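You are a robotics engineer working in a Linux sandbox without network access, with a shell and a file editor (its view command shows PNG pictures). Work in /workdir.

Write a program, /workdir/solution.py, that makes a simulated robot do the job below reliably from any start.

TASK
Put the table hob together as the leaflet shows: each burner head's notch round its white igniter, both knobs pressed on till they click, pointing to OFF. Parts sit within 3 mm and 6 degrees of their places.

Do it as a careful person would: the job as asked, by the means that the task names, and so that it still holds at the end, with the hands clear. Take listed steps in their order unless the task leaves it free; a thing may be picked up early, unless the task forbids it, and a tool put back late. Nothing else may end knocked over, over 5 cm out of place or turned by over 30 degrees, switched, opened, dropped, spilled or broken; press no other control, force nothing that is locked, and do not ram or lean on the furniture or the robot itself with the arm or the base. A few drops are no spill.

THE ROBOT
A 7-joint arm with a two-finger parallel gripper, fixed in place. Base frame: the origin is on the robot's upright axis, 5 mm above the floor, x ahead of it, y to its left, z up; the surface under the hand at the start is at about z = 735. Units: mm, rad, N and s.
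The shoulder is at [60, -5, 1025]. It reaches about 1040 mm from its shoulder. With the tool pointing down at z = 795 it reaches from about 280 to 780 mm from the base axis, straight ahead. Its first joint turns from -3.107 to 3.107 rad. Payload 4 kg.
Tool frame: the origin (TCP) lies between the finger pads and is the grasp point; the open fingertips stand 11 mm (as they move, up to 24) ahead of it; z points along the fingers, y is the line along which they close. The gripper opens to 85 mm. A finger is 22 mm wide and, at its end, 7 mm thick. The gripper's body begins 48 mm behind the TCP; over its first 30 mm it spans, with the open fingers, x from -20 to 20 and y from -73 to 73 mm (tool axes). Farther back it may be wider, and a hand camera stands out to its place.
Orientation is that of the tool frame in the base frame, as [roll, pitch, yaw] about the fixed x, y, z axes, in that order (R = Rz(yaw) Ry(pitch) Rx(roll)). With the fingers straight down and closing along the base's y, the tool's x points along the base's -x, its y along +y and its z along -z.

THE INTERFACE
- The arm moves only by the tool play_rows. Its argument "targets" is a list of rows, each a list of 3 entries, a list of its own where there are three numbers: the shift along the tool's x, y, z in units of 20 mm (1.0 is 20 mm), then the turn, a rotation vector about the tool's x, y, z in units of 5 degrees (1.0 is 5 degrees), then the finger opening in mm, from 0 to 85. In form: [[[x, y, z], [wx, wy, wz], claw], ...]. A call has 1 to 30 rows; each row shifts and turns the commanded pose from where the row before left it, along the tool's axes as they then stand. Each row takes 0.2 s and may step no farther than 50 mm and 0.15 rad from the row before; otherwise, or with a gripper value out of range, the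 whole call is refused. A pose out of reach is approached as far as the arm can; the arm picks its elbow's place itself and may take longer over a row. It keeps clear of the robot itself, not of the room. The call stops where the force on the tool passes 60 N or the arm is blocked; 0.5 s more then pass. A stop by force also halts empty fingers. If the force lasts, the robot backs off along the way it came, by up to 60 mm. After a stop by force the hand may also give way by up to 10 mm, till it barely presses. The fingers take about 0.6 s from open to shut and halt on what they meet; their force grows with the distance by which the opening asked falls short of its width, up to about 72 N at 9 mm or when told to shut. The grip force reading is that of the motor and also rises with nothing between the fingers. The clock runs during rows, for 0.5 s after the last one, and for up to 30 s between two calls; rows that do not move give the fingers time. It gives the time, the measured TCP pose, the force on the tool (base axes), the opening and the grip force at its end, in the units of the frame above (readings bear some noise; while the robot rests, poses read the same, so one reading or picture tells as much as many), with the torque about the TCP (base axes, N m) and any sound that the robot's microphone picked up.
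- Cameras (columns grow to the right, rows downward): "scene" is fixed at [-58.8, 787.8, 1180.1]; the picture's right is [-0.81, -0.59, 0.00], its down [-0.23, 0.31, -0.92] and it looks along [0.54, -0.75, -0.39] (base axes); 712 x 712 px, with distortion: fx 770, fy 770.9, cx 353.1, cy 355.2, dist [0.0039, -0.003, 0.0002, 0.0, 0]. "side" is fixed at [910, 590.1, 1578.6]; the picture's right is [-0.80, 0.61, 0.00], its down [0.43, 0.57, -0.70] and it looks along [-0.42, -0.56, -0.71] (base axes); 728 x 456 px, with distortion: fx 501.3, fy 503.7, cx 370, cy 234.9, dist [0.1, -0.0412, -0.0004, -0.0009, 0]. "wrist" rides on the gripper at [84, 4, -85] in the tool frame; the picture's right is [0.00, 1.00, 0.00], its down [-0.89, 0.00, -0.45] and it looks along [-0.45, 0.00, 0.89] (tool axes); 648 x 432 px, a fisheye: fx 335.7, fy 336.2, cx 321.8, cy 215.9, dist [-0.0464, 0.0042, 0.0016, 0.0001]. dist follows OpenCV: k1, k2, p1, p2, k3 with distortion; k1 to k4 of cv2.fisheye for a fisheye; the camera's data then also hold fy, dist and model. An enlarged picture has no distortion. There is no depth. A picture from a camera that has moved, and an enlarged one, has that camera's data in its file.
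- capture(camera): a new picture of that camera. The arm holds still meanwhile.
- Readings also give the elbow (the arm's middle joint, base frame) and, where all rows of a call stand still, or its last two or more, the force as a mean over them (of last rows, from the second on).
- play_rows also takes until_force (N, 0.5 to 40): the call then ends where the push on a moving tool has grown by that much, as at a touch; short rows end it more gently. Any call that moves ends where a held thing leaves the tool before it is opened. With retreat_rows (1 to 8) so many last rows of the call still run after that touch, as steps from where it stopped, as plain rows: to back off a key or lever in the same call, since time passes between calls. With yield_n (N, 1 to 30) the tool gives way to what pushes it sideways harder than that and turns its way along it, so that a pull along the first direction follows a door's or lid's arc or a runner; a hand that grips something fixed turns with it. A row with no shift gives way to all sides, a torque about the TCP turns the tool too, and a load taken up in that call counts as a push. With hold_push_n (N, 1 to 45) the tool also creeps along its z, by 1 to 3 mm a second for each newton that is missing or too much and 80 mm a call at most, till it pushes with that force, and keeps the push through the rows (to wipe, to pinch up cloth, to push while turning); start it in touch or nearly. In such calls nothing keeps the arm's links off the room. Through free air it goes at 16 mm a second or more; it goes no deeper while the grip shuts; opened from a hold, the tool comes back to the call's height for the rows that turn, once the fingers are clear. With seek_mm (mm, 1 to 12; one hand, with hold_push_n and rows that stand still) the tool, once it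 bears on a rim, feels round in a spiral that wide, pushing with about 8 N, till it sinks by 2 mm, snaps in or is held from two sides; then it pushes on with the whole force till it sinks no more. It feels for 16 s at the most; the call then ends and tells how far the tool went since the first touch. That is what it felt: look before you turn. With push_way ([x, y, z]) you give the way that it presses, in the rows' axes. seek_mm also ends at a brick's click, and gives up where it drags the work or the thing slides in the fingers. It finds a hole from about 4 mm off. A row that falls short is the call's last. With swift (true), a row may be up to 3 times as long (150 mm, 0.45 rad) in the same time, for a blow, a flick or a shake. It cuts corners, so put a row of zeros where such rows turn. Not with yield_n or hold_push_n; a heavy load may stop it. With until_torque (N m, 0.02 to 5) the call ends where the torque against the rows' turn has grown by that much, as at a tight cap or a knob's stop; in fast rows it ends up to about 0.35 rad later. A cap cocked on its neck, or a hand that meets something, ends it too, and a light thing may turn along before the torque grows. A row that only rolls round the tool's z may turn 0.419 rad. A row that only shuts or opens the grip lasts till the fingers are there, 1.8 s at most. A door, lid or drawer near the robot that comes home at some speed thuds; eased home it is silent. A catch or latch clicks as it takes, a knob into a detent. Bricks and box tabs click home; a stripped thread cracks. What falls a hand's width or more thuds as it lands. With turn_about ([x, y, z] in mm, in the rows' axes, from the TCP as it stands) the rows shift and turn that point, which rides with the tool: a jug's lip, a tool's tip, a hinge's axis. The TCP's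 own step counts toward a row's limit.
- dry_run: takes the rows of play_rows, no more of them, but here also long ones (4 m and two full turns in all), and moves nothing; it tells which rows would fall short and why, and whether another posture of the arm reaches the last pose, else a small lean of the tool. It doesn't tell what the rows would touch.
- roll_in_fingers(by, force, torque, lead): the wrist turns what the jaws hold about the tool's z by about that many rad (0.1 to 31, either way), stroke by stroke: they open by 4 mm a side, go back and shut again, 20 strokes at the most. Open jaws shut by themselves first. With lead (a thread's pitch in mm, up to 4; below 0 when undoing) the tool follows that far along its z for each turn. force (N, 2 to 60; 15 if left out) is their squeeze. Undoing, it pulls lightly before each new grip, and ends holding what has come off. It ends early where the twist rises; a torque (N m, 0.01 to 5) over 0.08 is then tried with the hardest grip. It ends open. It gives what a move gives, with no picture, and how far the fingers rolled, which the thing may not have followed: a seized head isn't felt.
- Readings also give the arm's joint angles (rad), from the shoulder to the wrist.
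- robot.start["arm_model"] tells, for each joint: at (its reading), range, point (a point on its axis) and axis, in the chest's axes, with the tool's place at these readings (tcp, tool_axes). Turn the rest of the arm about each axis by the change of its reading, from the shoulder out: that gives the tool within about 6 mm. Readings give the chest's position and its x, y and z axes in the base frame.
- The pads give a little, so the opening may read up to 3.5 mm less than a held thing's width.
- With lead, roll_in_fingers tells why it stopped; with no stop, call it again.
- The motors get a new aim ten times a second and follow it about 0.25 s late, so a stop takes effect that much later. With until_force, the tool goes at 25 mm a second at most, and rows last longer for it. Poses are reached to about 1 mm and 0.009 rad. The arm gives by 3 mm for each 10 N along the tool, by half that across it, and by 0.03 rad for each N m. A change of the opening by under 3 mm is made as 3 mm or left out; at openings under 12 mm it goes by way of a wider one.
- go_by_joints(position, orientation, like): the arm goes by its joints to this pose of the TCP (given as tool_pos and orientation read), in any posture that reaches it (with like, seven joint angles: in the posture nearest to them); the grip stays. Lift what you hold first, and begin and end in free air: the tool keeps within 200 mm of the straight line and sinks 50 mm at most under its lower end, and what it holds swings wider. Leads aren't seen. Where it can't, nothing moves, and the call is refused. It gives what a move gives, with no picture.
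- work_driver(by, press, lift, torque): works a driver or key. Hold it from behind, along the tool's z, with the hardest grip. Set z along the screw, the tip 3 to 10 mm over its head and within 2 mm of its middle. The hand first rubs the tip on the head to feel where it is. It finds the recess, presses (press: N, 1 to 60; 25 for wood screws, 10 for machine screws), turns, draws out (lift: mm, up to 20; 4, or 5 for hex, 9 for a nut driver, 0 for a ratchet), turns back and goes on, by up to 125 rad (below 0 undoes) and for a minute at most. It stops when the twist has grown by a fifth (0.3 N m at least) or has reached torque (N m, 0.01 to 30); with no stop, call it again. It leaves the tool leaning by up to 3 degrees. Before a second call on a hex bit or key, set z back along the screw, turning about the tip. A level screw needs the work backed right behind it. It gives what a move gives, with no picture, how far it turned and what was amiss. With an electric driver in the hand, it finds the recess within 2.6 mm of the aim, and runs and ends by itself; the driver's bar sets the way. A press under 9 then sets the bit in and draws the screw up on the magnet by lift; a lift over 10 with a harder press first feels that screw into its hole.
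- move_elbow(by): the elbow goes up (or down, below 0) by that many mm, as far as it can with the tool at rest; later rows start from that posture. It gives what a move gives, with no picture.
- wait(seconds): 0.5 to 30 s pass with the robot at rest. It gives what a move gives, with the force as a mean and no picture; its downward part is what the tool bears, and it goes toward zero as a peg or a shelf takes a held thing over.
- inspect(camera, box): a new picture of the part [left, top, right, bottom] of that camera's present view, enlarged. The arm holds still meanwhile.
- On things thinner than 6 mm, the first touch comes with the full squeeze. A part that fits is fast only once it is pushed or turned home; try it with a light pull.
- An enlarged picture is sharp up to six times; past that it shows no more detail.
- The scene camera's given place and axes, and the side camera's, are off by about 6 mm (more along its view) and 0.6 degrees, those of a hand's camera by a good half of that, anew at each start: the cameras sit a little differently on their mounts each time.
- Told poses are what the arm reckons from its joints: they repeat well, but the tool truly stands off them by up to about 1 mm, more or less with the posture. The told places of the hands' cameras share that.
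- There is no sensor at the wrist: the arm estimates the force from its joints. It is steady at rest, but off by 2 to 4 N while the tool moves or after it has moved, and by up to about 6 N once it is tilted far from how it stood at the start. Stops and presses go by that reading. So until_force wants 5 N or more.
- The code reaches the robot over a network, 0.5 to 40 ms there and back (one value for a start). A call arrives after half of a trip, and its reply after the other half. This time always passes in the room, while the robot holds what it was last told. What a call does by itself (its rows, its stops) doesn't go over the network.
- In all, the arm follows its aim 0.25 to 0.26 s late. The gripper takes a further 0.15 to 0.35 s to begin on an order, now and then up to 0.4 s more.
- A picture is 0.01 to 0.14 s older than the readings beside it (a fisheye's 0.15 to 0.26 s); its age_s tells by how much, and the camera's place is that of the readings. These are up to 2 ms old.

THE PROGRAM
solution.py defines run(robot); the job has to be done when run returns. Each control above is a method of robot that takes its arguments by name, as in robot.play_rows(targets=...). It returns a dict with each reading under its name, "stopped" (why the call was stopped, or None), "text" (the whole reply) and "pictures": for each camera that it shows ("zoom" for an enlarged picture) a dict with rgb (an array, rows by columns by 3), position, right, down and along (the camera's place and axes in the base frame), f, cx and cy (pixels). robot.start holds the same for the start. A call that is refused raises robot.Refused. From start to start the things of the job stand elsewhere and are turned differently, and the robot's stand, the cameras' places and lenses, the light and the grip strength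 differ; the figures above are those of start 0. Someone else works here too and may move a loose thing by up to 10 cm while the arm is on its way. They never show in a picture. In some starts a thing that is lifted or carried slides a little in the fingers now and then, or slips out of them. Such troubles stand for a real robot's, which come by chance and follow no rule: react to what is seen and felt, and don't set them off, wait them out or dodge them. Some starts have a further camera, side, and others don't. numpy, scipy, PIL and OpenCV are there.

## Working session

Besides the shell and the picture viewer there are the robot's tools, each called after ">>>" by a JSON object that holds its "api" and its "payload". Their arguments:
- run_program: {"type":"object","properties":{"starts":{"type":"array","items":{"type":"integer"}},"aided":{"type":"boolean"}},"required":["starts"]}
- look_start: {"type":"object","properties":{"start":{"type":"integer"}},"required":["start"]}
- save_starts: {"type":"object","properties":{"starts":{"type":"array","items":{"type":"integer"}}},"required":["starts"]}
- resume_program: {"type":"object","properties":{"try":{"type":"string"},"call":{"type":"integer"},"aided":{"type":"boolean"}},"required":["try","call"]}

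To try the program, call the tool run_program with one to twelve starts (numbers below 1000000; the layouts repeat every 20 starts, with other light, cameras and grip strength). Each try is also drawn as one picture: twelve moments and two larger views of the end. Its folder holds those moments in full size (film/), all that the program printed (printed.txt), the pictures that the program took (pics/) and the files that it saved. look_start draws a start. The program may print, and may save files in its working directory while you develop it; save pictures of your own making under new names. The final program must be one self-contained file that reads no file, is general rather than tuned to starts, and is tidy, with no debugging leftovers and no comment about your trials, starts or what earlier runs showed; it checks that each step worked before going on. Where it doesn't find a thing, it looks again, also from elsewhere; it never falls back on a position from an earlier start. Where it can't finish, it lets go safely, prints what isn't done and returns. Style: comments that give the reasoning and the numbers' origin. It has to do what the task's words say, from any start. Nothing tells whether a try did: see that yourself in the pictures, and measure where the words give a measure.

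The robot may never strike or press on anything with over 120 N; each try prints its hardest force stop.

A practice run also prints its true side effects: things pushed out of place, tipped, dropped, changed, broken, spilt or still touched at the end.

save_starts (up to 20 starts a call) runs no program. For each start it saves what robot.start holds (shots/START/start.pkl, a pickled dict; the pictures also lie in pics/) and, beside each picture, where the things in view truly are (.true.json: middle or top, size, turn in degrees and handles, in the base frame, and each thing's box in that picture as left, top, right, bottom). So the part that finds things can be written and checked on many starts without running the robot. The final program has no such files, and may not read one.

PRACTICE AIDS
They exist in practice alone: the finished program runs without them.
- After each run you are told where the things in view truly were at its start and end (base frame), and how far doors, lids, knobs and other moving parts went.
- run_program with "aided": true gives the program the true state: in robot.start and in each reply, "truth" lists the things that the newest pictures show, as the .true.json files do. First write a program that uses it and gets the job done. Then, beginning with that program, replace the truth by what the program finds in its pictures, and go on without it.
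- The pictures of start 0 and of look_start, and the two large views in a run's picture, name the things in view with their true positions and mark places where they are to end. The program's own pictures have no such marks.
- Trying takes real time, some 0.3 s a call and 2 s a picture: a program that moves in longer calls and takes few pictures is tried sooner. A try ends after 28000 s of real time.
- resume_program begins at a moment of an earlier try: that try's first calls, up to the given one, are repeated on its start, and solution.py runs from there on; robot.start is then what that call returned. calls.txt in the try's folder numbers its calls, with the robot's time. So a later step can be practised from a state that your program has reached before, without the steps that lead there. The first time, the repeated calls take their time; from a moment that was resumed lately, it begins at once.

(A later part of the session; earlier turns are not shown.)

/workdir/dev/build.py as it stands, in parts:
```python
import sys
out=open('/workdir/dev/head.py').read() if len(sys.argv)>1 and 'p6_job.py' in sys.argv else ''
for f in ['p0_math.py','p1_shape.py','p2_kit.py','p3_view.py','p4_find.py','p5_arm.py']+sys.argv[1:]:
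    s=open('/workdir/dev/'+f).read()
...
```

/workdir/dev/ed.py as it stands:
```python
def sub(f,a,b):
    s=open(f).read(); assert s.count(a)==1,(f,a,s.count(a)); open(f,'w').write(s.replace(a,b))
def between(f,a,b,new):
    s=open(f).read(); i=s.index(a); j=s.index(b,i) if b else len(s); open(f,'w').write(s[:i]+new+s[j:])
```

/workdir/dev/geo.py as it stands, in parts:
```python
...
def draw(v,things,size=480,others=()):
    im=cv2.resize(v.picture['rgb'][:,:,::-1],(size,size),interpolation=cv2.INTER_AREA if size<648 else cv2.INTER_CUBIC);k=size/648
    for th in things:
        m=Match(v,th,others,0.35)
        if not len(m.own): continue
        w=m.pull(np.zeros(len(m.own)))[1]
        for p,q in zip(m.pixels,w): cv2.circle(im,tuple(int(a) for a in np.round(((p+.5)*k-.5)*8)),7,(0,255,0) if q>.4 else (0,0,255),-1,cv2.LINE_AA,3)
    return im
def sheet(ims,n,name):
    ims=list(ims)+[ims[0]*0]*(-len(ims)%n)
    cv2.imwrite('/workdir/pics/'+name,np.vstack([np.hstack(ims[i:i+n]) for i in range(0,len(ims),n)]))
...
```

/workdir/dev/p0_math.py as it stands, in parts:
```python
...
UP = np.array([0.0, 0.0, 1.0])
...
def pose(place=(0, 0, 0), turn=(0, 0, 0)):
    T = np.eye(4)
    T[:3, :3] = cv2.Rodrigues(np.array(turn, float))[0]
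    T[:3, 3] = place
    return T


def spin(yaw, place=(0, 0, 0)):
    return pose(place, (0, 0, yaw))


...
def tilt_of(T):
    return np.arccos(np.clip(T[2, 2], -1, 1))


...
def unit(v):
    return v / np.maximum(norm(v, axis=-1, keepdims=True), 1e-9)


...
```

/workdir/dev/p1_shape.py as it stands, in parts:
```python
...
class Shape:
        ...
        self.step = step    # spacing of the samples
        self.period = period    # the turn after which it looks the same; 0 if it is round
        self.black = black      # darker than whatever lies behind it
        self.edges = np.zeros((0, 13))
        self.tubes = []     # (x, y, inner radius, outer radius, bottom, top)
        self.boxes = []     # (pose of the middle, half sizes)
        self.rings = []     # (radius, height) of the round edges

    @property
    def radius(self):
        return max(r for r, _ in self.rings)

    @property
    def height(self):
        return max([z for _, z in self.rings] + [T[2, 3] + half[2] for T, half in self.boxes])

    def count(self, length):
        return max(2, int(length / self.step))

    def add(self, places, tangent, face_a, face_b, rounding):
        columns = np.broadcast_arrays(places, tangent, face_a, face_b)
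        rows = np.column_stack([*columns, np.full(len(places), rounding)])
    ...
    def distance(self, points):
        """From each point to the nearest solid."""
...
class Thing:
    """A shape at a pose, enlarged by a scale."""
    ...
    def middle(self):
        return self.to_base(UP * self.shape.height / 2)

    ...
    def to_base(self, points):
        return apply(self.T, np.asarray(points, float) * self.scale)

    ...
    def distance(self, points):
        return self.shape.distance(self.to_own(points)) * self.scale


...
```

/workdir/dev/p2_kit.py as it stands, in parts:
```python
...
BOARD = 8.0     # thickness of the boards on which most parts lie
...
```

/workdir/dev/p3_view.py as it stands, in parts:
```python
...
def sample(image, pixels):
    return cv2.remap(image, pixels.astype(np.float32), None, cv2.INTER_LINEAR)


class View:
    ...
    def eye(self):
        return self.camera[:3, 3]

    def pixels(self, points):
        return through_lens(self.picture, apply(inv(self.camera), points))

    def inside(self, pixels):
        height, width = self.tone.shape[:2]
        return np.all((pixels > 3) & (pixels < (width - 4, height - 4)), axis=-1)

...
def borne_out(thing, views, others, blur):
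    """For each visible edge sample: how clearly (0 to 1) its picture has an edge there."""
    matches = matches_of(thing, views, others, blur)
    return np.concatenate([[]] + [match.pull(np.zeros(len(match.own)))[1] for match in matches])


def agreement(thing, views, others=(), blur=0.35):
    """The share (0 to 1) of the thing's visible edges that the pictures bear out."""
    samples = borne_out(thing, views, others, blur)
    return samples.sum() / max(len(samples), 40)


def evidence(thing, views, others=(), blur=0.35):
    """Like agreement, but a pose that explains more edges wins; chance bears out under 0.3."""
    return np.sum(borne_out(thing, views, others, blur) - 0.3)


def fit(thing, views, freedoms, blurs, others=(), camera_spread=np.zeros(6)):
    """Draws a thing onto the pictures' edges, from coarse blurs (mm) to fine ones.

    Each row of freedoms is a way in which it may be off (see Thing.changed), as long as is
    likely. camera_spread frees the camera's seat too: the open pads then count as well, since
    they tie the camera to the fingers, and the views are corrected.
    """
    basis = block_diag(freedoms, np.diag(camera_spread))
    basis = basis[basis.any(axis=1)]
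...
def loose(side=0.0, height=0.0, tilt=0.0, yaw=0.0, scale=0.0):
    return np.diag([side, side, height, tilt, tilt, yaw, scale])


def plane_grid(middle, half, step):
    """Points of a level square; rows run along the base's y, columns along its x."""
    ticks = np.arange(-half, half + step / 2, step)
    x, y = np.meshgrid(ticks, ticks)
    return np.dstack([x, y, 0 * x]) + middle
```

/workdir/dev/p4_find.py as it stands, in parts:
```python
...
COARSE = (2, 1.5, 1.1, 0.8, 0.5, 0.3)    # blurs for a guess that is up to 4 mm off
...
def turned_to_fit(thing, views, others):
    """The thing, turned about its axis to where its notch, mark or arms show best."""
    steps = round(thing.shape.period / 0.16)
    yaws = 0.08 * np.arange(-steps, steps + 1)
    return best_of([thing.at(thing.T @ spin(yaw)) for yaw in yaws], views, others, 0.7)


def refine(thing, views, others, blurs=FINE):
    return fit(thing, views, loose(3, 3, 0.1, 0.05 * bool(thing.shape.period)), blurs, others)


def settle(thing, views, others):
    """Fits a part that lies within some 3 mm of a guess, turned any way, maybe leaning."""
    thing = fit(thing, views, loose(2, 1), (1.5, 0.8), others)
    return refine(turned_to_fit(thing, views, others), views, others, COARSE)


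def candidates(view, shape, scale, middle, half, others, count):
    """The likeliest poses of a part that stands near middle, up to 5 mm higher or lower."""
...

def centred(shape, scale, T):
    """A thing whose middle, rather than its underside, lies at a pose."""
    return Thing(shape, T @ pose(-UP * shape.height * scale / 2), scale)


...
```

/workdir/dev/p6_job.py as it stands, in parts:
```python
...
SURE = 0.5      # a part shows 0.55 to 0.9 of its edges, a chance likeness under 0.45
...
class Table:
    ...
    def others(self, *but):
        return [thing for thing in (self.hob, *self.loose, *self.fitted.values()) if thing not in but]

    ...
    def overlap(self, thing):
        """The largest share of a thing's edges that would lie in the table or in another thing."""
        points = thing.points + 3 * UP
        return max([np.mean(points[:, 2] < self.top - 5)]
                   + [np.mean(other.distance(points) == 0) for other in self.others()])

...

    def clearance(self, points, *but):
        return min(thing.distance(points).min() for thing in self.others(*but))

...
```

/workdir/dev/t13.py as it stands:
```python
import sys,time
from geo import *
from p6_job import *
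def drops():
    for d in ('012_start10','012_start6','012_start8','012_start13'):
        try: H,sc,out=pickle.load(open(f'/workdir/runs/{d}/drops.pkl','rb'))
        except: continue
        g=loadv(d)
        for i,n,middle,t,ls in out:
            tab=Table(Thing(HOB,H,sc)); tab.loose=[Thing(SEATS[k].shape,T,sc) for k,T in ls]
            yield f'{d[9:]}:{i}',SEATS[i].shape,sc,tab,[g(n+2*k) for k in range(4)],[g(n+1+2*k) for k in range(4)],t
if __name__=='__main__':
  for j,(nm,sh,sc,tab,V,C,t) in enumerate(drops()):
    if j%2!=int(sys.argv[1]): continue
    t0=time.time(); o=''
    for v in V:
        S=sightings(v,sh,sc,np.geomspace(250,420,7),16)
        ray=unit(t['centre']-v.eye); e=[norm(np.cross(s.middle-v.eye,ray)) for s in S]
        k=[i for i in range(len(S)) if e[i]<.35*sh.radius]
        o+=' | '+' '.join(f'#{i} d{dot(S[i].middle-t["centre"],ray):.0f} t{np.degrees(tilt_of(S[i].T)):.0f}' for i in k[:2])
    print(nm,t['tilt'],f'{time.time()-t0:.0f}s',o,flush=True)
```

View /workdir/pics/o.jpg

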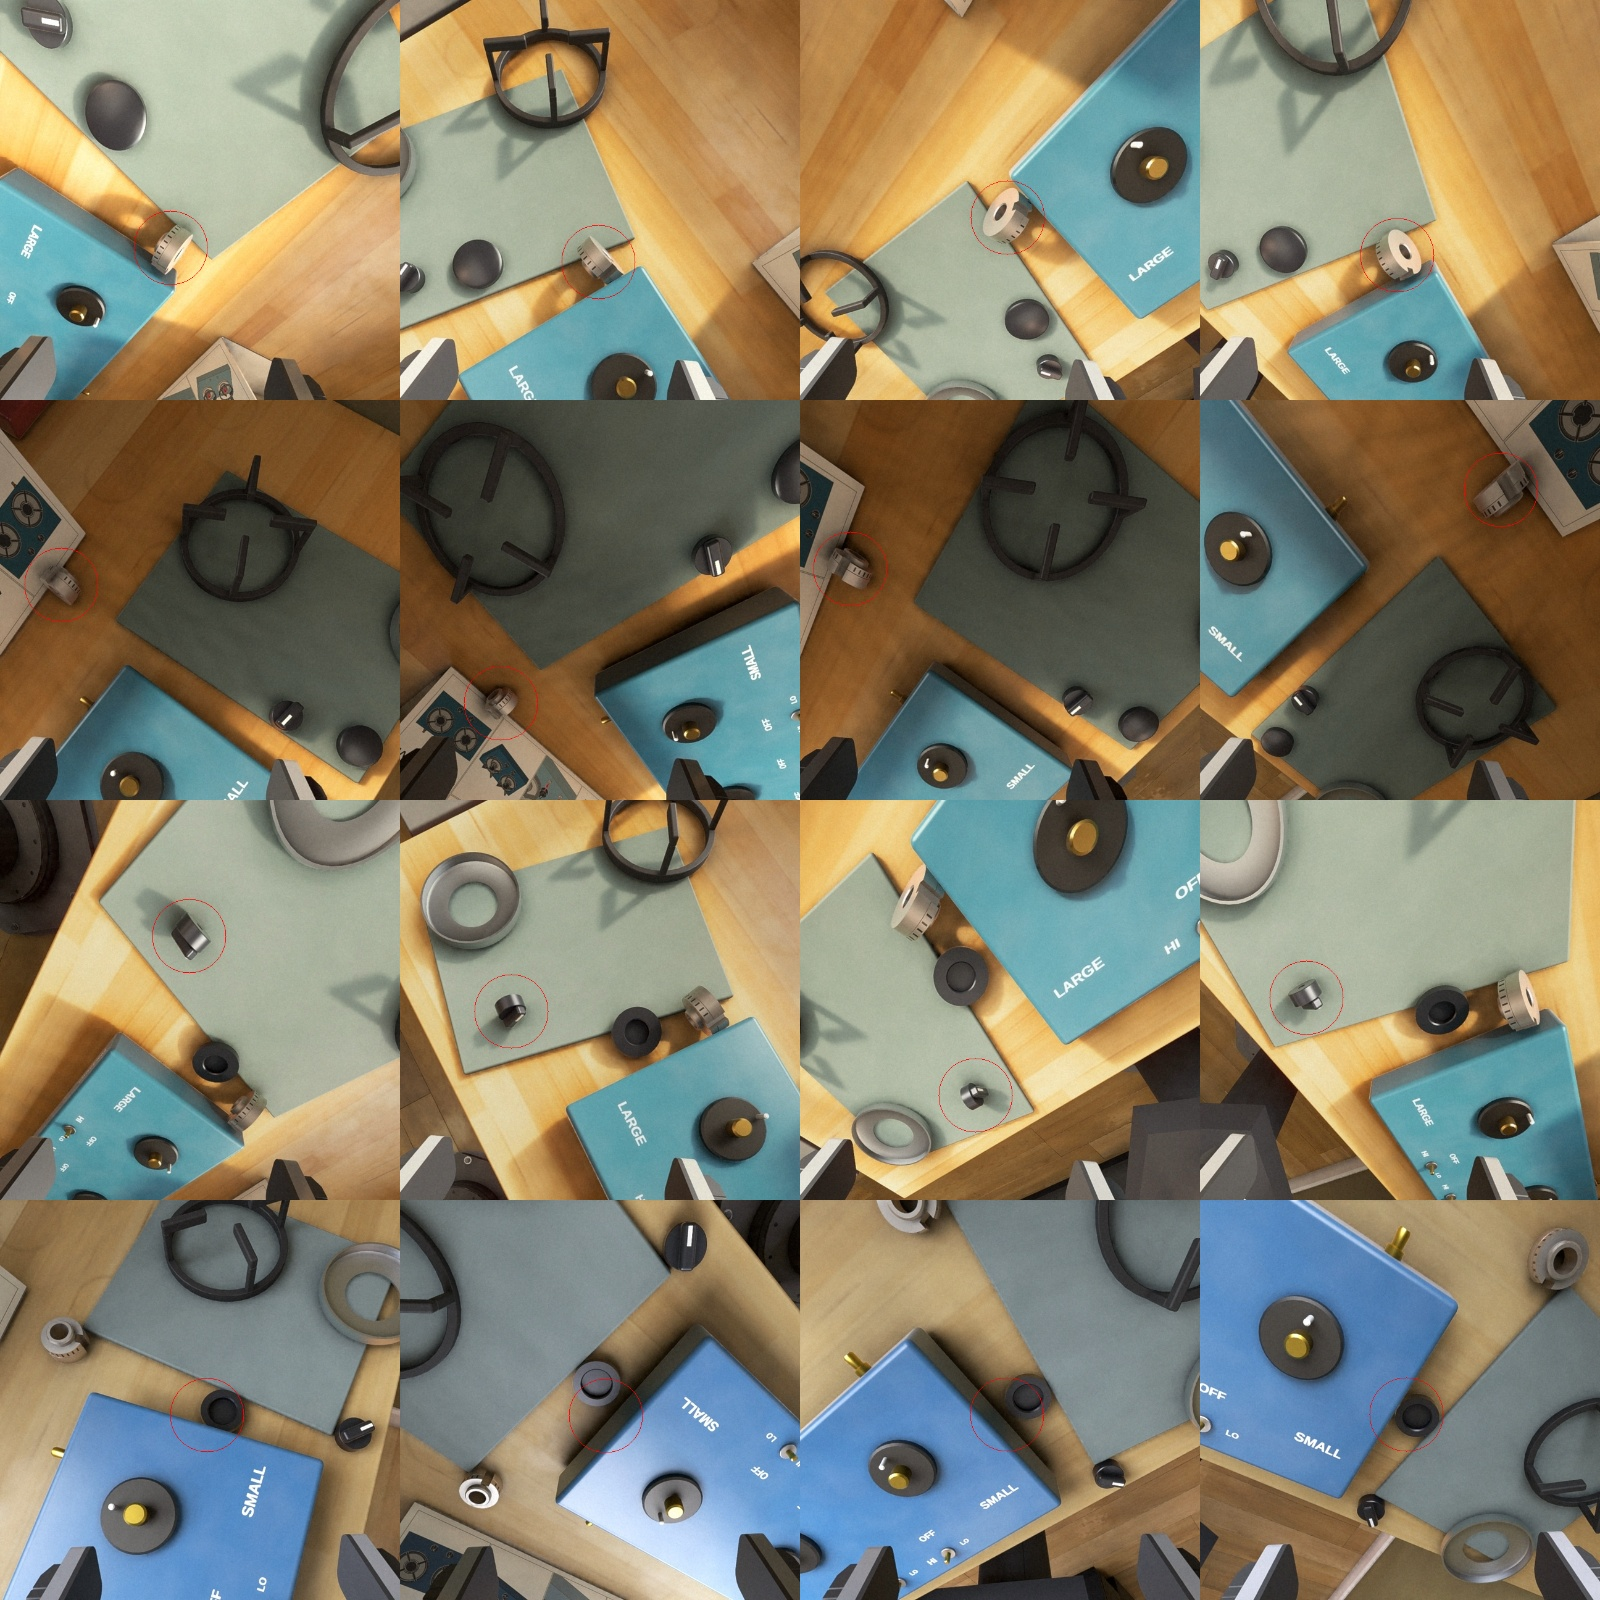

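```bash
cd /workdir/dev && export OMP_NUM_THREADS=1 OPENBLAS_NUM_THREADS=1 && cat > t15.py <<'E'
from t13 import *
from scipy.ndimage import maximum_filter
def busy(view,rpx,fa):
    xx,xy,yy,_=np.moveaxis(view.tensor,-1,0)
    ways=(np.dstack([xx+yy,xx-yy,2*xy])/(xx+yy+fa*view.faint**2)[...,None]).astype(np.float32)
    ways*=ways[...,:1]
    b=cv2.GaussianBlur(ways,(0,0),rpx*.6)
    return b[...,0]-np.hypot(b[...,1],b[...,2])
def tumbled():
    for nm,sh,sc,tab,V,C,t in drops():
        if sh.radius>40: continue
        if nm=='13:5':
            # triangulate by hand
            px=np.array([[222,209],[197,182],[224,197],[217,216]])*648/400; A=0;b=0
            for v,p in zip(V,px):
                d=unit(v.camera[:3,:3]@np.append((p-(v.picture['cx'],v.picture['cy']))/v.picture['f'],1)); P=np.eye(3)-np.outer(d,d); A=A+P; b=b+P@v.eye
            t=dict(centre=np.linalg.solve(A,b),tilt=170)
        yield nm,sh,sc,tab,V,C,t
def common(V):
    A=0;b=0
    for v in V:
        d=v.camera[:3,2]; P=np.eye(3)-np.outer(d,d); A=A+P; b=b+P@v.eye
    return np.linalg.solve(A,b)
if __name__=='__main__':
  for nm,sh,sc,tab,V,C,t in tumbled():
    m=common(V); r=sh.radius*sc; o=''
    G=np.array([plane_grid(np.append(m[:2],tab.top+z),220,4.) for z in np.arange(5,130,6)])
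    P=G.reshape(-1,3); gap=np.min([P[:,2]-tab.top-4]+[x.distance(P) for x in tab.others()],0).reshape(G.shape[:3])
    near=np.min([norm(P-x.middle,axis=1)/x.radius for x in tab.loose if x.radius<40]+[P[:,0]*0+9],0).reshape(G.shape[:3])
    ok=(gap>0)&(gap<r+8)&(near>1)
    for fa in (4,12,36):
        S=[];W=[]
        for v in V:
            p=v.pixels(G.reshape(-1,G.shape[2],3)); S.append(np.sqrt(np.maximum(sample(busy(v,r*v.picture['f']/330,fa),p),0))); W.append(v.inside(p))
        S=np.array(S);W=np.array(W); s=((S*W).sum(0)/np.maximum(W.sum(0),3)).reshape(G.shape[:3])*ok
        top=s.max(0); pk=np.argwhere((top==maximum_filter(top,7))&(top>0)); pk=sorted(pk,key=lambda q:-top[tuple(q)])
        pl=np.array([G[s[:,a,b].argmax(),a,b] for a,b in pk]); e=norm(pl-t['centre'],axis=1); k=e.argmin()
        o+=f' | #{k} {(pl[k]-t["centre"]).round()}'
    print(nm,t['tilt'],o)
E
python3 t15.py
```

```text
10:2 110  | #0 [-3. -7. 12.] | #0 [-3. -7. 18.] | #1 [  1. -11.   6.]
10:3 90  | #1 [-1. -3.  8.] | #3 [-1. -3.  8.] | #5 [-1. -3.  8.]
10:4 167  | #2 [ -4. -10.  11.] | #3 [ 4. -6. 17.] | #3 [ 4. -6. 17.]
10:8 90  | #0 [ 5.  2. -1.] | #0 [ 5.  2. -1.] | #0 [ 5.  2. -1.]
10:9 132  | #1 [ 8. -2. -8.] | #3 [ 8. -2. -8.] | #3 [ 4. -6. -8.]
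6:2 176  | #2 [ 2.  1. -1.] | #3 [2. 1. 5.] | #3 [2. 1. 5.]
6:5 165  | #4 [-10.  -1.   2.] | #5 [-10.  -1.   2.] | #9 [-2.  3. 14.]
6:8 0  | #0 [ -2. -13.   4.] | #2 [ -2. -13.   4.] | #3 [ -2. -13.   4.]
8:8 0  | #4 [ -5. -12.  -1.] | #4 [ -5. -12.  -1.] | #4 [ -5. -12.  -1.]
13:5 170  | #4 [-6. -1.  8.] | #6 [ 2. -1.  8.] | #5 [ 2. -1.  8.]
```

```bash
cd /workdir/dev && export OMP_NUM_THREADS=1 OPENBLAS_NUM_THREADS=1 && python3 - <<'E'
from ed import *
between('p4_find.py','@lru_cache(maxsize=None)\ndef stencils',None,'''def busyness(views, grid, radius):
    """For each point of a grid: how clearly the views show edges of all directions round it.

    A straight edge scores nothing, so this picks out small things whichever way up they lie.
    """
    total = count = 0
    for view in views:
        xx, xy, yy, _ = np.moveaxis(view.tensor, -1, 0)
        ways = np.dstack([xx + yy, xx - yy, 2 * xy]) / (xx + yy + 4 * view.faint ** 2)[..., None]
        blur = 0.6 * radius * view.picture["f"] / norm(grid.mean((0, 1)) - view.eye)
        pixels = view.pixels(grid)
        mean = sample(cv2.GaussianBlur(ways * ways[..., :1], (0, 0), blur), pixels)
        total += view.inside(pixels) * np.sqrt(np.abs(mean[..., 0] - norm(mean[..., 1:], axis=-1)))
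        count += view.inside(pixels)
    return total / np.maximum(count, 3)


def fit_any_way_up(shape, scale, middle, views, others, doubt):
    """Fits a part whose middle is known to within doubt (mm), and its attitude not at all."""
    # Ten axes, some 60 degrees apart; a fit finds its way from half of that.
    axes = [(0, 0)] + [(k * 0.4 * np.pi, 0.9) for k in range(5)] + [(k * np.pi / 4, np.pi / 2) for k in range(4)]
    guesses = [centred(shape, scale, spin(yaw, middle) @ pose(turn=(0, tilt + flip, 0)))
               for yaw, tilt in axes for flip in (0, np.pi)]
    fits = [fit(guess, views, loose(doubt, doubt, 0.3), np.geomspace(doubt / 2, 1, 6), others) for guess in guesses]
    return max(fits, key=lambda thing: evidence(thing, views, others, 0.7))
''')
E
cat > t16.py <<'E'
from t15 import *
ims=[]
for j,(nm,sh,sc,tab,V,C,t) in enumerate(tumbled()):
    if j%2!=int(sys.argv[1]): continue
    t0=time.time()
    m=common(V); r=sh.radius*sc; o=''
    G=np.array([plane_grid(np.append(m[:2],tab.top+z),220,4.) for z in np.arange(5,130,6)])
    P=G.reshape(-1,3); gap=np.min([P[:,2]-tab.top-4]+[x.distance(P) for x in tab.others()],0).reshape(G.shape[:3])
    near=np.min([norm(P-x.middle,axis=1)/x.radius for x in tab.loose if x.radius<40]+[P[:,0]*0+9],0).reshape(G.shape[:3])
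    s=busyness(V,G.reshape(-1,G.shape[2],3),r).reshape(G.shape[:3])*((gap>0)&(gap<r+8)&(near>1))
    top=s.max(0); pk=np.argwhere((top==maximum_filter(top,7))&(top>0)); pk=sorted(pk,key=lambda q:-top[tuple(q)])
    pl=np.array([G[s[:,a,b].argmax(),a,b] for a,b in pk])[:7]
    oth=tab.others()
    for p in pl:
        f=fit_any_way_up(sh,sc,p,V,oth,12); f=refine(turned_to_fit(f,V,oth),V,oth,COARSE)
        o+=f' |{"*" if norm(p-t["centre"])<25 else ""} {agreement(f,V,oth):.2f} {evidence(f,V,oth):.0f}'+(f' e{norm(f.middle-t["centre"]):.1f} t{np.degrees(tilt_of(f.T)):.0f}' if norm(p-t["centre"])<25 else '')
    print(nm,t['tilt'],f'{time.time()-t0:.0f}s',o,flush=True)
E
python3 t16.py 0 > /tmp/a0 & python3 t16.py 1 > /tmp/a1; wait; cat /tmp/a0 /tmp/a1
```

```text
10:2 110 33s  |* 0.47 200 e1.3 t110 | 0.25 -36 | 0.59 33 | 0.51 58 | 0.00 0 | 0.21 -52 | 0.22 -31
10:4 167 18s  | 0.17 -80 | 0.52 107 |* 0.61 300 e1.3 t167 | 0.12 -29 | 0.21 -27 | 0.13 -81 | 0.29 -3
10:9 132 21s  | 0.35 8 |* 0.52 143 e0.5 t130 | 0.49 13 | 0.55 25 | 0.28 -2 | 0.12 -15 | 0.22 -47
6:5 165 16s  | 0.38 23 | 0.17 -24 | 0.86 37 |* 0.71 344 e1.8 t165 | 0.51 9 | 0.59 41 | 0.39 13
8:8 0 22s  | 0.72 240 |* 0.69 241 e0.7 t1 | 0.20 -19 | 0.58 12 |* 0.69 241 e0.7 t1 | 0.31 1 | 0.12 -38
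10:3 90 30s  | 0.28 -7 |* 0.33 33 e3.7 t90 | 0.17 -74 | 0.61 29 | 0.22 -45 | 0.27 -5 | 0.00 0
10:8 90 21s  |* 0.56 163 e1.2 t90 | 0.21 -45 | 0.26 -6 | 0.62 17 | 0.20 -28 | 0.12 -52 | 0.20 -63
6:2 176 34s  | 0.19 -72 | 0.26 -27 |* 0.54 240 e2.4 t176 | 0.78 42 | 0.31 2 | 0.57 153 | 0.20 -35
6:8 0 22s  |* 0.55 150 e10.3 t178 | 0.55 154 | 0.42 11 | 0.29 -4 | 0.10 -103 | 0.31 1 | 0.19 -65
13:5 170 18s  | 0.25 -37 | 0.46 28 | 0.35 16 | 0.28 -9 |* 0.54 188 e2.2 t179 | 0.30 1 | 0.45 90
```

```bash
cd /workdir/dev && export OMP_NUM_THREADS=1 OPENBLAS_NUM_THREADS=1 && cat > t17.py <<'E'
from t15 import *
ims=[];rng=np.random.default_rng(0)
for j,(nm,sh,sc,tab,V,C,t) in enumerate(tumbled()):
    if j%2!=int(sys.argv[1]): continue
    oth=tab.others();o='';t0=time.time()
    for k in range(3):
        f=fit_any_way_up(sh,sc,t['centre']+unit(rng.normal(size=3))*(1,4,10)[k],C,oth,6); f=refine(turned_to_fit(f,C,oth),C,oth,COARSE)
        o+=f' | {agreement(f,C,oth):.2f} {evidence(f,C,oth):.0f} e{norm(f.middle-t["centre"]):.1f} t{np.degrees(tilt_of(f.T)):.0f} {f.T[:3,1].round(1) if sh.period else ""}'
        if k==0: ims+=[draw(v,[f],300,oth) for v in C]
    print(nm,t['tilt'],f'{time.time()-t0:.0f}s',o,flush=True)
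sheet(ims,4,f'o{sys.argv[1]}.jpg')
E
python3 t17.py 0 > /tmp/a0 & python3 t17.py 1 > /tmp/a1; wait; cat /tmp/a0 /tmp/a1
```

```text
10:2 110 19s  | 0.24 -63 e5.9 t123 [ 0.  -0.7  0.7] | 0.25 -58 e5.7 t123 [ 0.  -0.7  0.7] | 0.24 -72 e3.8 t128 [-0.  -0.8  0.6]
10:4 167 10s  | 0.58 269 e1.9 t167  | 0.58 267 e1.9 t167  | 0.58 270 e1.9 t167 
10:9 132 11s  | 0.54 156 e0.9 t131 [-0.9  0.3  0. ] | 0.53 155 e0.9 t131 [ 0.9 -0.3 -0. ] | 0.53 155 e0.9 t131 [ 0.9 -0.3 -0. ]
6:5 165 8s  | 0.64 285 e2.1 t165  | 0.64 285 e2.1 t165  | 0.64 288 e2.1 t165 
8:8 0 11s  | 0.57 165 e1.8 t9 [ 0.1  1.  -0. ] | 0.57 167 e1.7 t9 [ 0.1  1.  -0. ] | 0.61 183 e10.0 t179 [-0.3  0.9 -0. ]
10:3 90 16s  | 0.45 183 e3.3 t90 [-0. -0.  1.] | 0.45 183 e3.3 t90 [-0.  0.  1.] | 0.45 183 e3.3 t90 [-0. -0.  1.]
10:8 90 11s  | 0.60 182 e1.1 t90 [0.7 0.3 0.7] | 0.60 183 e1.1 t90 [0.7 0.3 0.7] | 0.60 183 e1.1 t90 [0.7 0.3 0.7]
6:2 176 17s  | 0.57 260 e2.7 t177 [ 1. -0.  0.] | 0.57 261 e2.7 t177 [ 1. -0.  0.] | 0.57 261 e2.7 t177 [ 1. -0.  0.]
6:8 0 11s  | 0.65 218 e1.6 t0 [ 0.3  1.  -0. ] | 0.65 218 e1.6 t0 [ 0.3  1.  -0. ] | 0.55 153 e9.5 t179 [-1.  -0.3  0. ]
13:5 170 9s  | 0.51 152 e2.4 t179  | 0.50 151 e2.1 t179  | 0.27 -19 e3.9 t149 
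```

View /workdir/pics/o1.jpg

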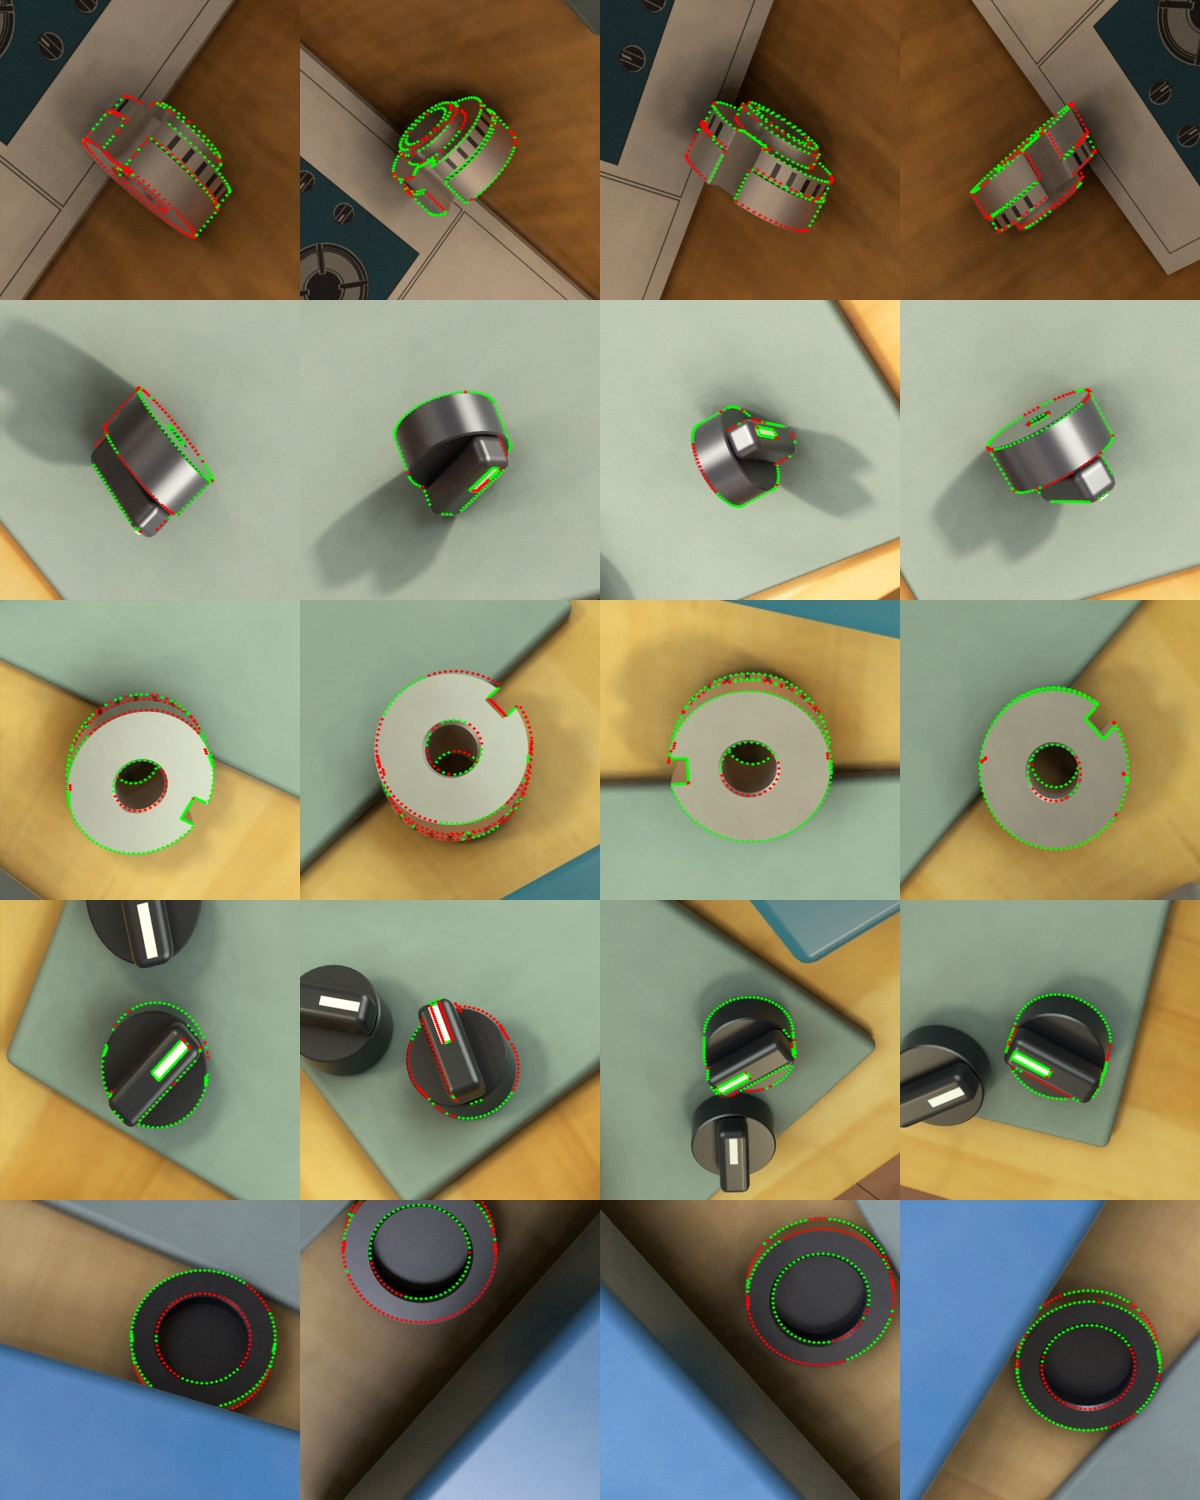

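```bash
cd /workdir/dev && export OMP_NUM_THREADS=1 OPENBLAS_NUM_THREADS=1 && python3 - <<'E'
from ed import *
between('p4_find.py','def centred(','def busyness(','')
between('p4_find.py','def fit_any_way_up(',None,'''def fits_any_way_up(shape, scale, middle, doubt, views, others):
    """The three best fits of a part whose middle is known within doubt mm, its attitude not at all."""
    # Axes some 50 degrees apart: a fit finds its way from half of that.
    axes = [(0, 0), *((k * 0.4 * np.pi, 0.8) for k in range(5)), *((k * np.pi / 4, 1.57) for k in range(4))]
    guesses = [spin(yaw, middle) @ pose(turn=(0, tilt + flip, 0)) @ pose(-UP * shape.height * scale / 2)
               for yaw, tilt in axes for flip in (0, np.pi)]
    fits = [fit(Thing(shape, T, scale), views, loose(doubt, doubt, 0.3), np.geomspace(doubt / 2, 1, 6), others)
            for T in guesses]
    best = []
    for thing in sorted(fits, key=lambda thing: -evidence(thing, views, others)):
        if all(norm(thing.to_base(20 * UP) - other.to_base(20 * UP)) > 3 for other in best):
            best.append(thing)
    return [settle(thing, views, others) for thing in best[:3]]
''')
between('p3_view.py','def evidence(','def fit(','''def evidence(thing, views, others):
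    """Like agreement, but a pose that explains more edges wins.

    Views from several postures differ by some 0.7 mm; chance then bears out a third of the edges.
    """
    return np.sum(borne_out(thing, views, others, 0.7) - 1 / 3)


''')
sub('p6_job.py','''    def clearance(self''','''    def busy_spots(self, views, middle, radius):
        """Where a small part may have come to rest, the likeliest places first."""
        grids = np.array([plane_grid((*middle[:2], self.top + z), 220, 4.0) for z in range(5, 130, 6)])
        places = grids.reshape(-1, 3)
        gap = np.min([places[:, 2] - self.top] + [thing.distance(places) for thing in self.others()], axis=0)
        rests = (gap > 3) & (gap < radius + BOARD + 4)
        for thing in self.others(self.hob):
            rests &= norm(places - thing.middle, axis=1) > 20
        score = (busyness(views, np.vstack(grids), radius).ravel() * rests).reshape(grids.shape[:3])
        best = score.max(0)
        peaks = (score == cv2.dilate(best, np.ones((7, 7)))) & (score > 0)
        return grids[peaks][np.argsort(-score[peaks])]

    def stray(self, shape, views, middle):
        """The likeliest pose of a part that may lie on anything and any way up; or None."""
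        others, scale = self.others(), self.hob.scale
        found = [refine(thing, views, others, (4, 3) + COARSE) for view in views[::2] for z in range(4, 110, 16)
                 for thing in candidates(view, shape, scale, (*middle[:2], self.top + z), 180, others, 3)]
        if shape.tumbles:
            for spot in self.busy_spots(views, middle, shape.radius * scale)[:8]:
                found += fits_any_way_up(shape, scale, spot, 12, views, others)
        return self.likeliest(found, views)

    def likeliest(self, parts, views):
        """Of poses for one part, the best one that runs into nothing known; or None."""
        others = self.others()
        parts = [part for part in parts if self.overlap(part) < 0.15 and evidence(part, views, others) > 0
                 and all(norm(part.middle - other.middle) > 10 for other in others if other.shape is part.shape)]
        return max(parts, key=lambda part: evidence(part, views, others), default=None)

    def clearance(self''')
sub('p1_shape.py','''    def count(self''','''    @property
    def tumbles(self):
        """Whether it is small enough to turn over in a fall, and for the hand to span it."""
        return self.radius < 40

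    def count(self''')
E
cat > t16.py <<'E'
from t15 import *
ims=[]
D={x[0]:x for x in drops()}; D.update({x[0]:x for x in tumbled()})
for j,(nm,sh,sc,tab,V,C,t) in enumerate(D.values()):
    if j%2!=int(sys.argv[1]): continue
    t0=time.time(); oth=tab.others()
    f=tab.stray(sh,V,common(V))
    s=lambda f,V:f' | {agreement(f,V,oth,.7):.2f} {evidence(f,V,oth):.0f} e{norm(f.middle-t["centre"]):.1f} t{np.degrees(tilt_of(f.T)):.0f}' if f else ' | None'
    o=s(f,V)
    if f and norm(f.middle-t['centre'])<20:
        g=tab.likeliest([settle(f,C,oth)]+fits_any_way_up(sh,sc,f.middle,8,C,oth),C); o+=s(g,C)
    print(nm,t['tilt'],f'{time.time()-t0:.0f}s',o,flush=True)
E
python3 t16.py 0 > /tmp/a0 & python3 t16.py 1 > /tmp/a1; wait; cat /tmp/a0 /tmp/a1
```

```text
10:2 110 116s  | 0.50 199 e1.3 t110 | 0.75 497 e1.4 t110
10:4 167 39s  | 0.64 300 e1.3 t167 | 0.74 396 e1.9 t167
10:9 132 61s  | None
10:7 23 25s  | 0.54 335 e1.6 t23 | 0.57 382 e1.6 t22
6:5 165 37s  | 0.74 340 e1.8 t165 | 0.79 381 e2.1 t165
6:1 4 19s  | 0.72 598 e1.5 t4 | 0.81 733 e1.7 t4
8:8 0 70s  | 0.71 234 e0.8 t1 | 0.87 335 e0.9 t0
8:7 23 26s  | 0.56 378 e1.4 t23 | 0.65 514 e1.3 t23bash:  4429 Killed                     python3 t16.py 1 > /tmp/a1
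```

```bash
cd /workdir/dev && export OMP_NUM_THREADS=1 OPENBLAS_NUM_THREADS=1 && cat > t16.py <<'E'
from t15 import *
import itertools
for j,(nm,sh,sc,tab,V,C,t) in enumerate(itertools.chain(tumbled(),(x for x in drops() if x[1].radius>40))):
    if nm not in sys.argv[1:]: continue
    t0=time.time(); oth=tab.others()
    if 'v' in sys.argv:
        lk=tab.likeliest
        def L(parts,views):
            for p in parts:
                if norm(p.middle-t['centre'])<25: print((p.middle-t['centre']).round(1),np.degrees(tilt_of(p.T)).round(),tab.overlap(p),evidence(p,views,oth))
            return lk(parts,views)
        tab.likeliest=L; print(tab.busy_spots(V,common(V),sh.radius*sc)[:8]-t['centre'],t['centre'],tab.top)
    f=tab.stray(sh,V,common(V))
    s=lambda f,V:f' | {agreement(f,V,oth,.7):.2f} {evidence(f,V,oth):.0f} e{norm(f.middle-t["centre"]):.1f} t{np.degrees(tilt_of(f.T)):.0f}' if f else ' | None'
    o=s(f,V)
    if f and norm(f.middle-t['centre'])<20:
        g=tab.likeliest([settle(f,C,oth)]+fits_any_way_up(sh,sc,f.middle,8,C,oth),C); o+=s(g,C)
    print(nm,t['tilt'],f'{time.time()-t0:.0f}s',o,flush=True)
E
python3 t16.py 10:9 v > /tmp/a0 & python3 t16.py 10:3 10:8 10:0 6:2 6:8 6:7 8:1 13:5 > /tmp/a1; wait; cat /tmp/a0 /tmp/a1
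```

```text
[[ -51.92  150.26   52.36]
 [   4.08   -1.74   -7.64]
 [  76.08  170.26   58.36]
 [  16.08   86.26   52.36]
 [  -7.92   30.26   46.36]
 [ -67.92  206.26   52.36]
 [ -35.92  -45.74   -7.64]
 [  16.08 -157.74    4.36]] [528.0, -10.0, 751.0] 738.3595423687334
[-0.  -2.2  3.6] 10.0 0.0 -56.51861778699373
[-0.3 -2.   3.4] 10.0 0.0 -49.0112890125306
[-0.3 -2.4  6.4] 9.0 0.0 -42.05523511823279
[-5.4  4.3 22. ] 11.0 0.0 -144.91843626097875
[-1.2 -2.6  1.4] 6.0 0.0 -70.23005718830622
[-14.7 -11.2  -3.9] 8.0 0.0 -124.15057889314244
[-11.4  -7.5  -0.5] 10.0 0.0 -134.70975221733872
[-0.3 -0.7  5.8] 20.0 0.0 -47.86342922825531
[-0.1 -0.1 -0.2] 91.0 0.0 -2.214504211635898
[ -1.8  -3.5 -12.4] 179.0 0.2551928783382789 -18.9044009096694
[-1.7 -3.3 -7.1] 169.0 0.04451038575667656 -20.526921011071934
10:9 132 61s  | None
10:3 90 101s  | 0.36 31 e3.7 t90 | 0.59 310 e3.3 t90
10:8 90 66s  | 0.60 162 e1.2 t90 | 0.73 244 e1.1 t90
6:2 176 111s  | 0.58 242 e2.4 t176 | 0.74 397 e2.8 t177
6:8 0 61s  | 0.68 222 e42.3 t2
13:5 170 36s  | 0.59 199 e2.2 t179 | 0.65 231 e2.4 t179
10:0 3 18s  | 0.72 600 e1.1 t3 | 0.81 742 e1.1 t3
6:7 11 24s  | 0.58 403 e1.2 t11 | 0.63 489 e1.3 t11
8:1 15 17s  | 0.78 701 e0.9 t15 | 0.86 829 e0.9 t15
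```

```bash
cd /workdir/dev && export OMP_NUM_THREADS=1 OPENBLAS_NUM_THREADS=1 && python3 - <<'E'
from ed import *
between('p4_find.py','def fits_any_way_up(',None,'''def fits_any_way_up(shape, scale, middle, doubt, views, others):
    """The best fits of a part whose middle is known within doubt mm, and its attitude not at all."""
    # An icosahedron's 60 turns leave no attitude over 45 degrees from one; the skew spreads the axes.
    turns = Rotation.create_group("I") * Rotation.from_rotvec((0.2, 0.15, 0))
    guesses = [Thing(shape, pose(middle, turn) @ pose(-UP * shape.height * scale / 2), scale)
               for turn in turns.as_rotvec()]
    freedoms = loose(doubt, doubt, 0.3, 0.3 * bool(shape.period))
    fits = [fit(guess, views, freedoms, np.geomspace(doubt / 2, 1, 6), others) for guess in guesses]
    best = []
    for thing in sorted(fits, key=lambda thing: -evidence(thing, views, others)):
        if all(norm(thing.to_base(20 * UP) - other.to_base(20 * UP)) > 3 for other in best):
            best.append(thing)
    return [settle(thing, views, others) for thing in best[:3]]
''')
sub('p6_job.py','''        if shape.tumbles:
            for spot in self.busy_spots(views, middle, shape.radius * scale)[:8]:
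                found += fits_any_way_up(shape, scale, spot, 12, views, others)
        return self.likeliest(found, views)
''','''        part = self.likeliest(found, views)
        for spot in self.busy_spots(views, middle, shape.radius * scale)[:8 * shape.tumbles]:
            if part is None or agreement(part, views, others) < SURE:
                found += fits_any_way_up(shape, scale, spot, 12, views, others)
                part = self.likeliest(found, views)
        return part
''')
E
python3 t16.py 10:9 10:2 10:4 6:5 8:8 > /tmp/a0 & python3 t16.py 10:3 10:8 6:2 6:8 13:5 > /tmp/a1; wait; cat /tmp/a0 /tmp/a1
```

```text
10:2 110 190s  | 0.50 200 e1.3 t110 | 0.75 497 e1.4 t110
10:4 167 24s  | 0.65 231 e1.5 t13 | 0.75 400 e1.8 t167
10:9 132 53s  | 0.54 135 e0.5 t130 | 0.68 227 e0.9 t131
6:5 165 21s  | 0.78 268 e2.0 t15 | 0.79 381 e2.1 t165
8:8 0 34s  | 0.71 234 e0.8 t1 | 0.87 335 e0.9 t0
10:3 90 163s  | 0.36 35 e3.7 t90 | 0.59 309 e3.3 t90
10:8 90 44s  | 0.60 162 e1.2 t90 | 0.73 244 e1.1 t90
6:2 176 107s  | 0.58 247 e2.4 t176 | 0.74 397 e2.8 t177
6:8 0 21s  | 0.68 222 e42.3 t2
13:5 170 21s  | 0.56 126 e2.1 t1 | 0.65 232 e1.8 t179
```

```bash
cd /workdir/runs && for d in 012_start*; do echo $d; grep -n -E "twist|refused|DROP|!!" $d/log.txt | cut -c1-230 | head -14; done
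```

```text
012_start10
1:    #1 go_by_joints twist [0.386, 0.246, -0.049, 1.438, 0.017, 1.257, -0.021] [494.6, 195.4, 1094.4]
3:    #37 play_rows twist [-0.283, 0.885, -1.353, 1.681, 0.426, 0.756, 0.75] [430.0, 387.0, 989.3]
14:    #47 play_rows twist [-0.087, 0.44, -0.867, 1.309, 0.391, 1.346, -0.309] [516.7, 221.4, 1096.8]
15:    #49 go_by_joints twist [0.449, 0.236, 0.003, 1.443, -0.003, 1.265, -0.003] [484.6, 205.2, 1096.5]
26:    #83 play_rows twist [-0.265, 0.599, -1.014, 1.785, 0.094, 0.588, 0.796] [466.5, 335.6, 977.2]
27:    #87 play_rows twist [0.784, 0.829, -0.11, 0.707, 0.084, 1.614, -1.239] [483.7, 454.6, 1013.2]
28:DROP 2 23 [492. 460. 778.] [502.0, 434.0, 767.0] 110
39:    #125 play_rows twist [0.754, 0.853, 1.04, 2.131, 0.555, -0.885, -0.988] [703.9, 46.1, 939.5]
40:    #127 play_rows twist [0.874, 0.464, 0.569, 1.745, 0.377, 0.653, -1.194] [598.7, 114.5, 976.5]
41:DROP 3 34 [705.  46. 778.] [831.0, 145.0, 759.0] 90
52:DROP 4 45 [447. 390. 778.] [433.0, 418.0, 750.0] 167
63:    #226 play_rows twist [-0.281, 0.986, -1.021, 0.656, -2.414, -1.801, 2.278] [664.2, 1.7, 1011.9]
68:!! the arm fell short of a pose
70:    #238 go_by_joints twist [0.424, 0.236, -0.038, 1.443, 0.019, 1.265, -0.028] [484.8, 205.3, 1096.8]
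012_start13
1:    #1 go_by_joints twist [0.45, -0.045, 0.105, 1.777, 0.005, 1.215, -0.003] [392.1, 119.0, 1091.3]
2:    #37 play_rows twist [2.447, -0.944, 1.429, 2.094, 0.496, 0.805, 0.756] [313.7, 284.3, 983.0]
13:    #46 go_by_joints twist [0.405, -0.07, 0.075, 1.803, 0.009, 1.208, -0.002] [385.4, 110.2, 1090.7]
25:    #73 play_rows twist [0.443, 1.323, -1.541, 1.372, 1.285, 2.049, 3.058] [377.9, 332.7, 868.8]
31:!! the arm fell short of a pose
35:    #88 play_rows twist [-0.742, -0.093, -0.953, 1.784, -0.099, 1.208, 0.14] [385.5, 110.0, 1090.0]
36:    #89 go_by_joints twist [0.3, -0.066, -0.016, 1.798, -0.007, 1.21, 0.017] [386.1, 110.0, 1091.0]
46:    #112 play_rows twist [0.41, 1.344, 1.686, 1.169, -1.388, 2.051, -3.063] [596.4, -7.1, 870.6]
52:!! the arm fell short of a pose
56:    #128 go_by_joints twist [0.365, -0.066, 0.038, 1.799, 0.003, 1.21, 0.007] [386.3, 109.9, 1090.8]
67:    #148 play_rows twist [1.19, 1.175, 1.196, 1.335, -1.037, 2.049, -3.058] [313.8, 348.4, 868.6]
72:!! the arm fell short of a pose
73:    #152 play_rows twist [1.286, 0.538, 0.452, 1.862, -0.26, 0.682, -0.243] [338.4, 370.3, 860.2]
89:    #189 play_rows twist [1.607, 0.459, 1.426, 2.149, 0.047, 0.55, -0.99] [461.1, 57.4, 969.6]
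012_start6
1:    #1 go_by_joints twist [-0.14, 0.122, -0.035, 1.6, 0.007, 1.218, -0.014] [480.9, -45.5, 1091.4]
22:DROP 2 23 [628. 129. 788.] [647.0, 181.0, 760.0] 176
28:    #98 play_rows twist [-0.087, 0.799, 1.079, 1.449, -0.813, 1.323, -1.436] [501.6, -306.3, 923.1]
29:    #100 play_rows twist [-0.192, 1.084, 0.965, 1.169, -0.977, 1.278, -1.536] [599.1, -331.8, 817.0]
35:    #116 play_rows twist [-0.188, 1.026, 1.005, 1.105, -0.92, 1.379, -1.6] [597.2, -333.2, 870.6]
41:!! the arm fell short of a pose
45:    #134 go_by_joints twist [0.065, 0.07, 0.113, 1.634, -0.009, 1.241, 0.002] [462.6, -14.9, 1099.7]
60:!! the arm fell short of a pose
75:    #199 play_rows twist [1.086, 0.4, 1.23, 2.059, 0.197, 0.597, -1.124] [482.6, -94.6, 979.8]
76:    #209 play_rows twist [-0.176, 0.656, 0.717, 1.166, -0.456, 1.655, -0.194] [498.2, -226.6, 1014.8]
77:DROP 5 40 [ 472. -187.  788.] [468.0, -230.0, 757.0] 165
83:    #225 play_rows twist [-0.068, 0.597, 1.007, 1.73, -0.557, 1.127, -0.696] [397.4, -290.5, 923.0]
84:    #226 play_rows twist [-0.148, 0.759, 0.88, 1.85, -0.733, 0.899, -0.559] [395.6, -290.3, 818.2]
91:DROP 8 51 [498. 157. 788.] [435.0, 218.0, 767.0] 0
012_start8
1:    #1 go_by_joints twist [0.258, -0.035, -0.192, 1.758, -0.014, 1.218, 0.042] [377.6, 160.0, 1094.0]
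2:    #37 play_rows twist [-0.613, 0.675, -1.459, 1.946, 0.248, 0.768, 0.887] [362.9, 281.1, 994.0]
13:    #45 play_rows twist [-0.525, 0.265, -0.963, 1.567, 0.267, 1.225, -0.253] [485.1, 96.8, 1084.8]
14:    #47 go_by_joints twist [0.154, 0.084, -0.035, 1.669, -0.003, 1.187, 0.031] [458.5, 78.7, 1084.1]
29:    #77 play_rows twist [0.014, 1.201, -1.227, 1.307, 0.543, 1.354, 1.63] [408.4, 354.6, 859.7]
30:    #78 play_rows twist [0.696, 1.237, -0.421, 0.611, 0.356, 2.053, 3.065] [413.6, 346.5, 861.6]
36:!! the arm fell short of a pose
50:    #120 play_rows twist [0.218, 1.405, 1.775, 0.745, -1.59, 2.051, -3.063] [670.9, -48.6, 860.9]
56:!! the arm fell short of a pose
61:    #136 go_by_joints twist [0.22, 0.084, 0.033, 1.667, -0.005, 1.192, 0.028] [458.5, 78.7, 1084.9]
71:    #157 play_rows twist [0.387, 1.175, -1.065, 1.225, 0.817, 1.892, 2.845] [382.0, 269.8, 858.5]
76:!! the arm fell short of a pose
77:    #162 play_rows twist [0.482, 0.525, -0.466, 1.955, 0.297, 0.625, 0.257] [337.1, 324.0, 852.5]
92:!! the arm was stopped (stopped in row 2: the held thing left the tool; the commanded pose is now the measured one)
```

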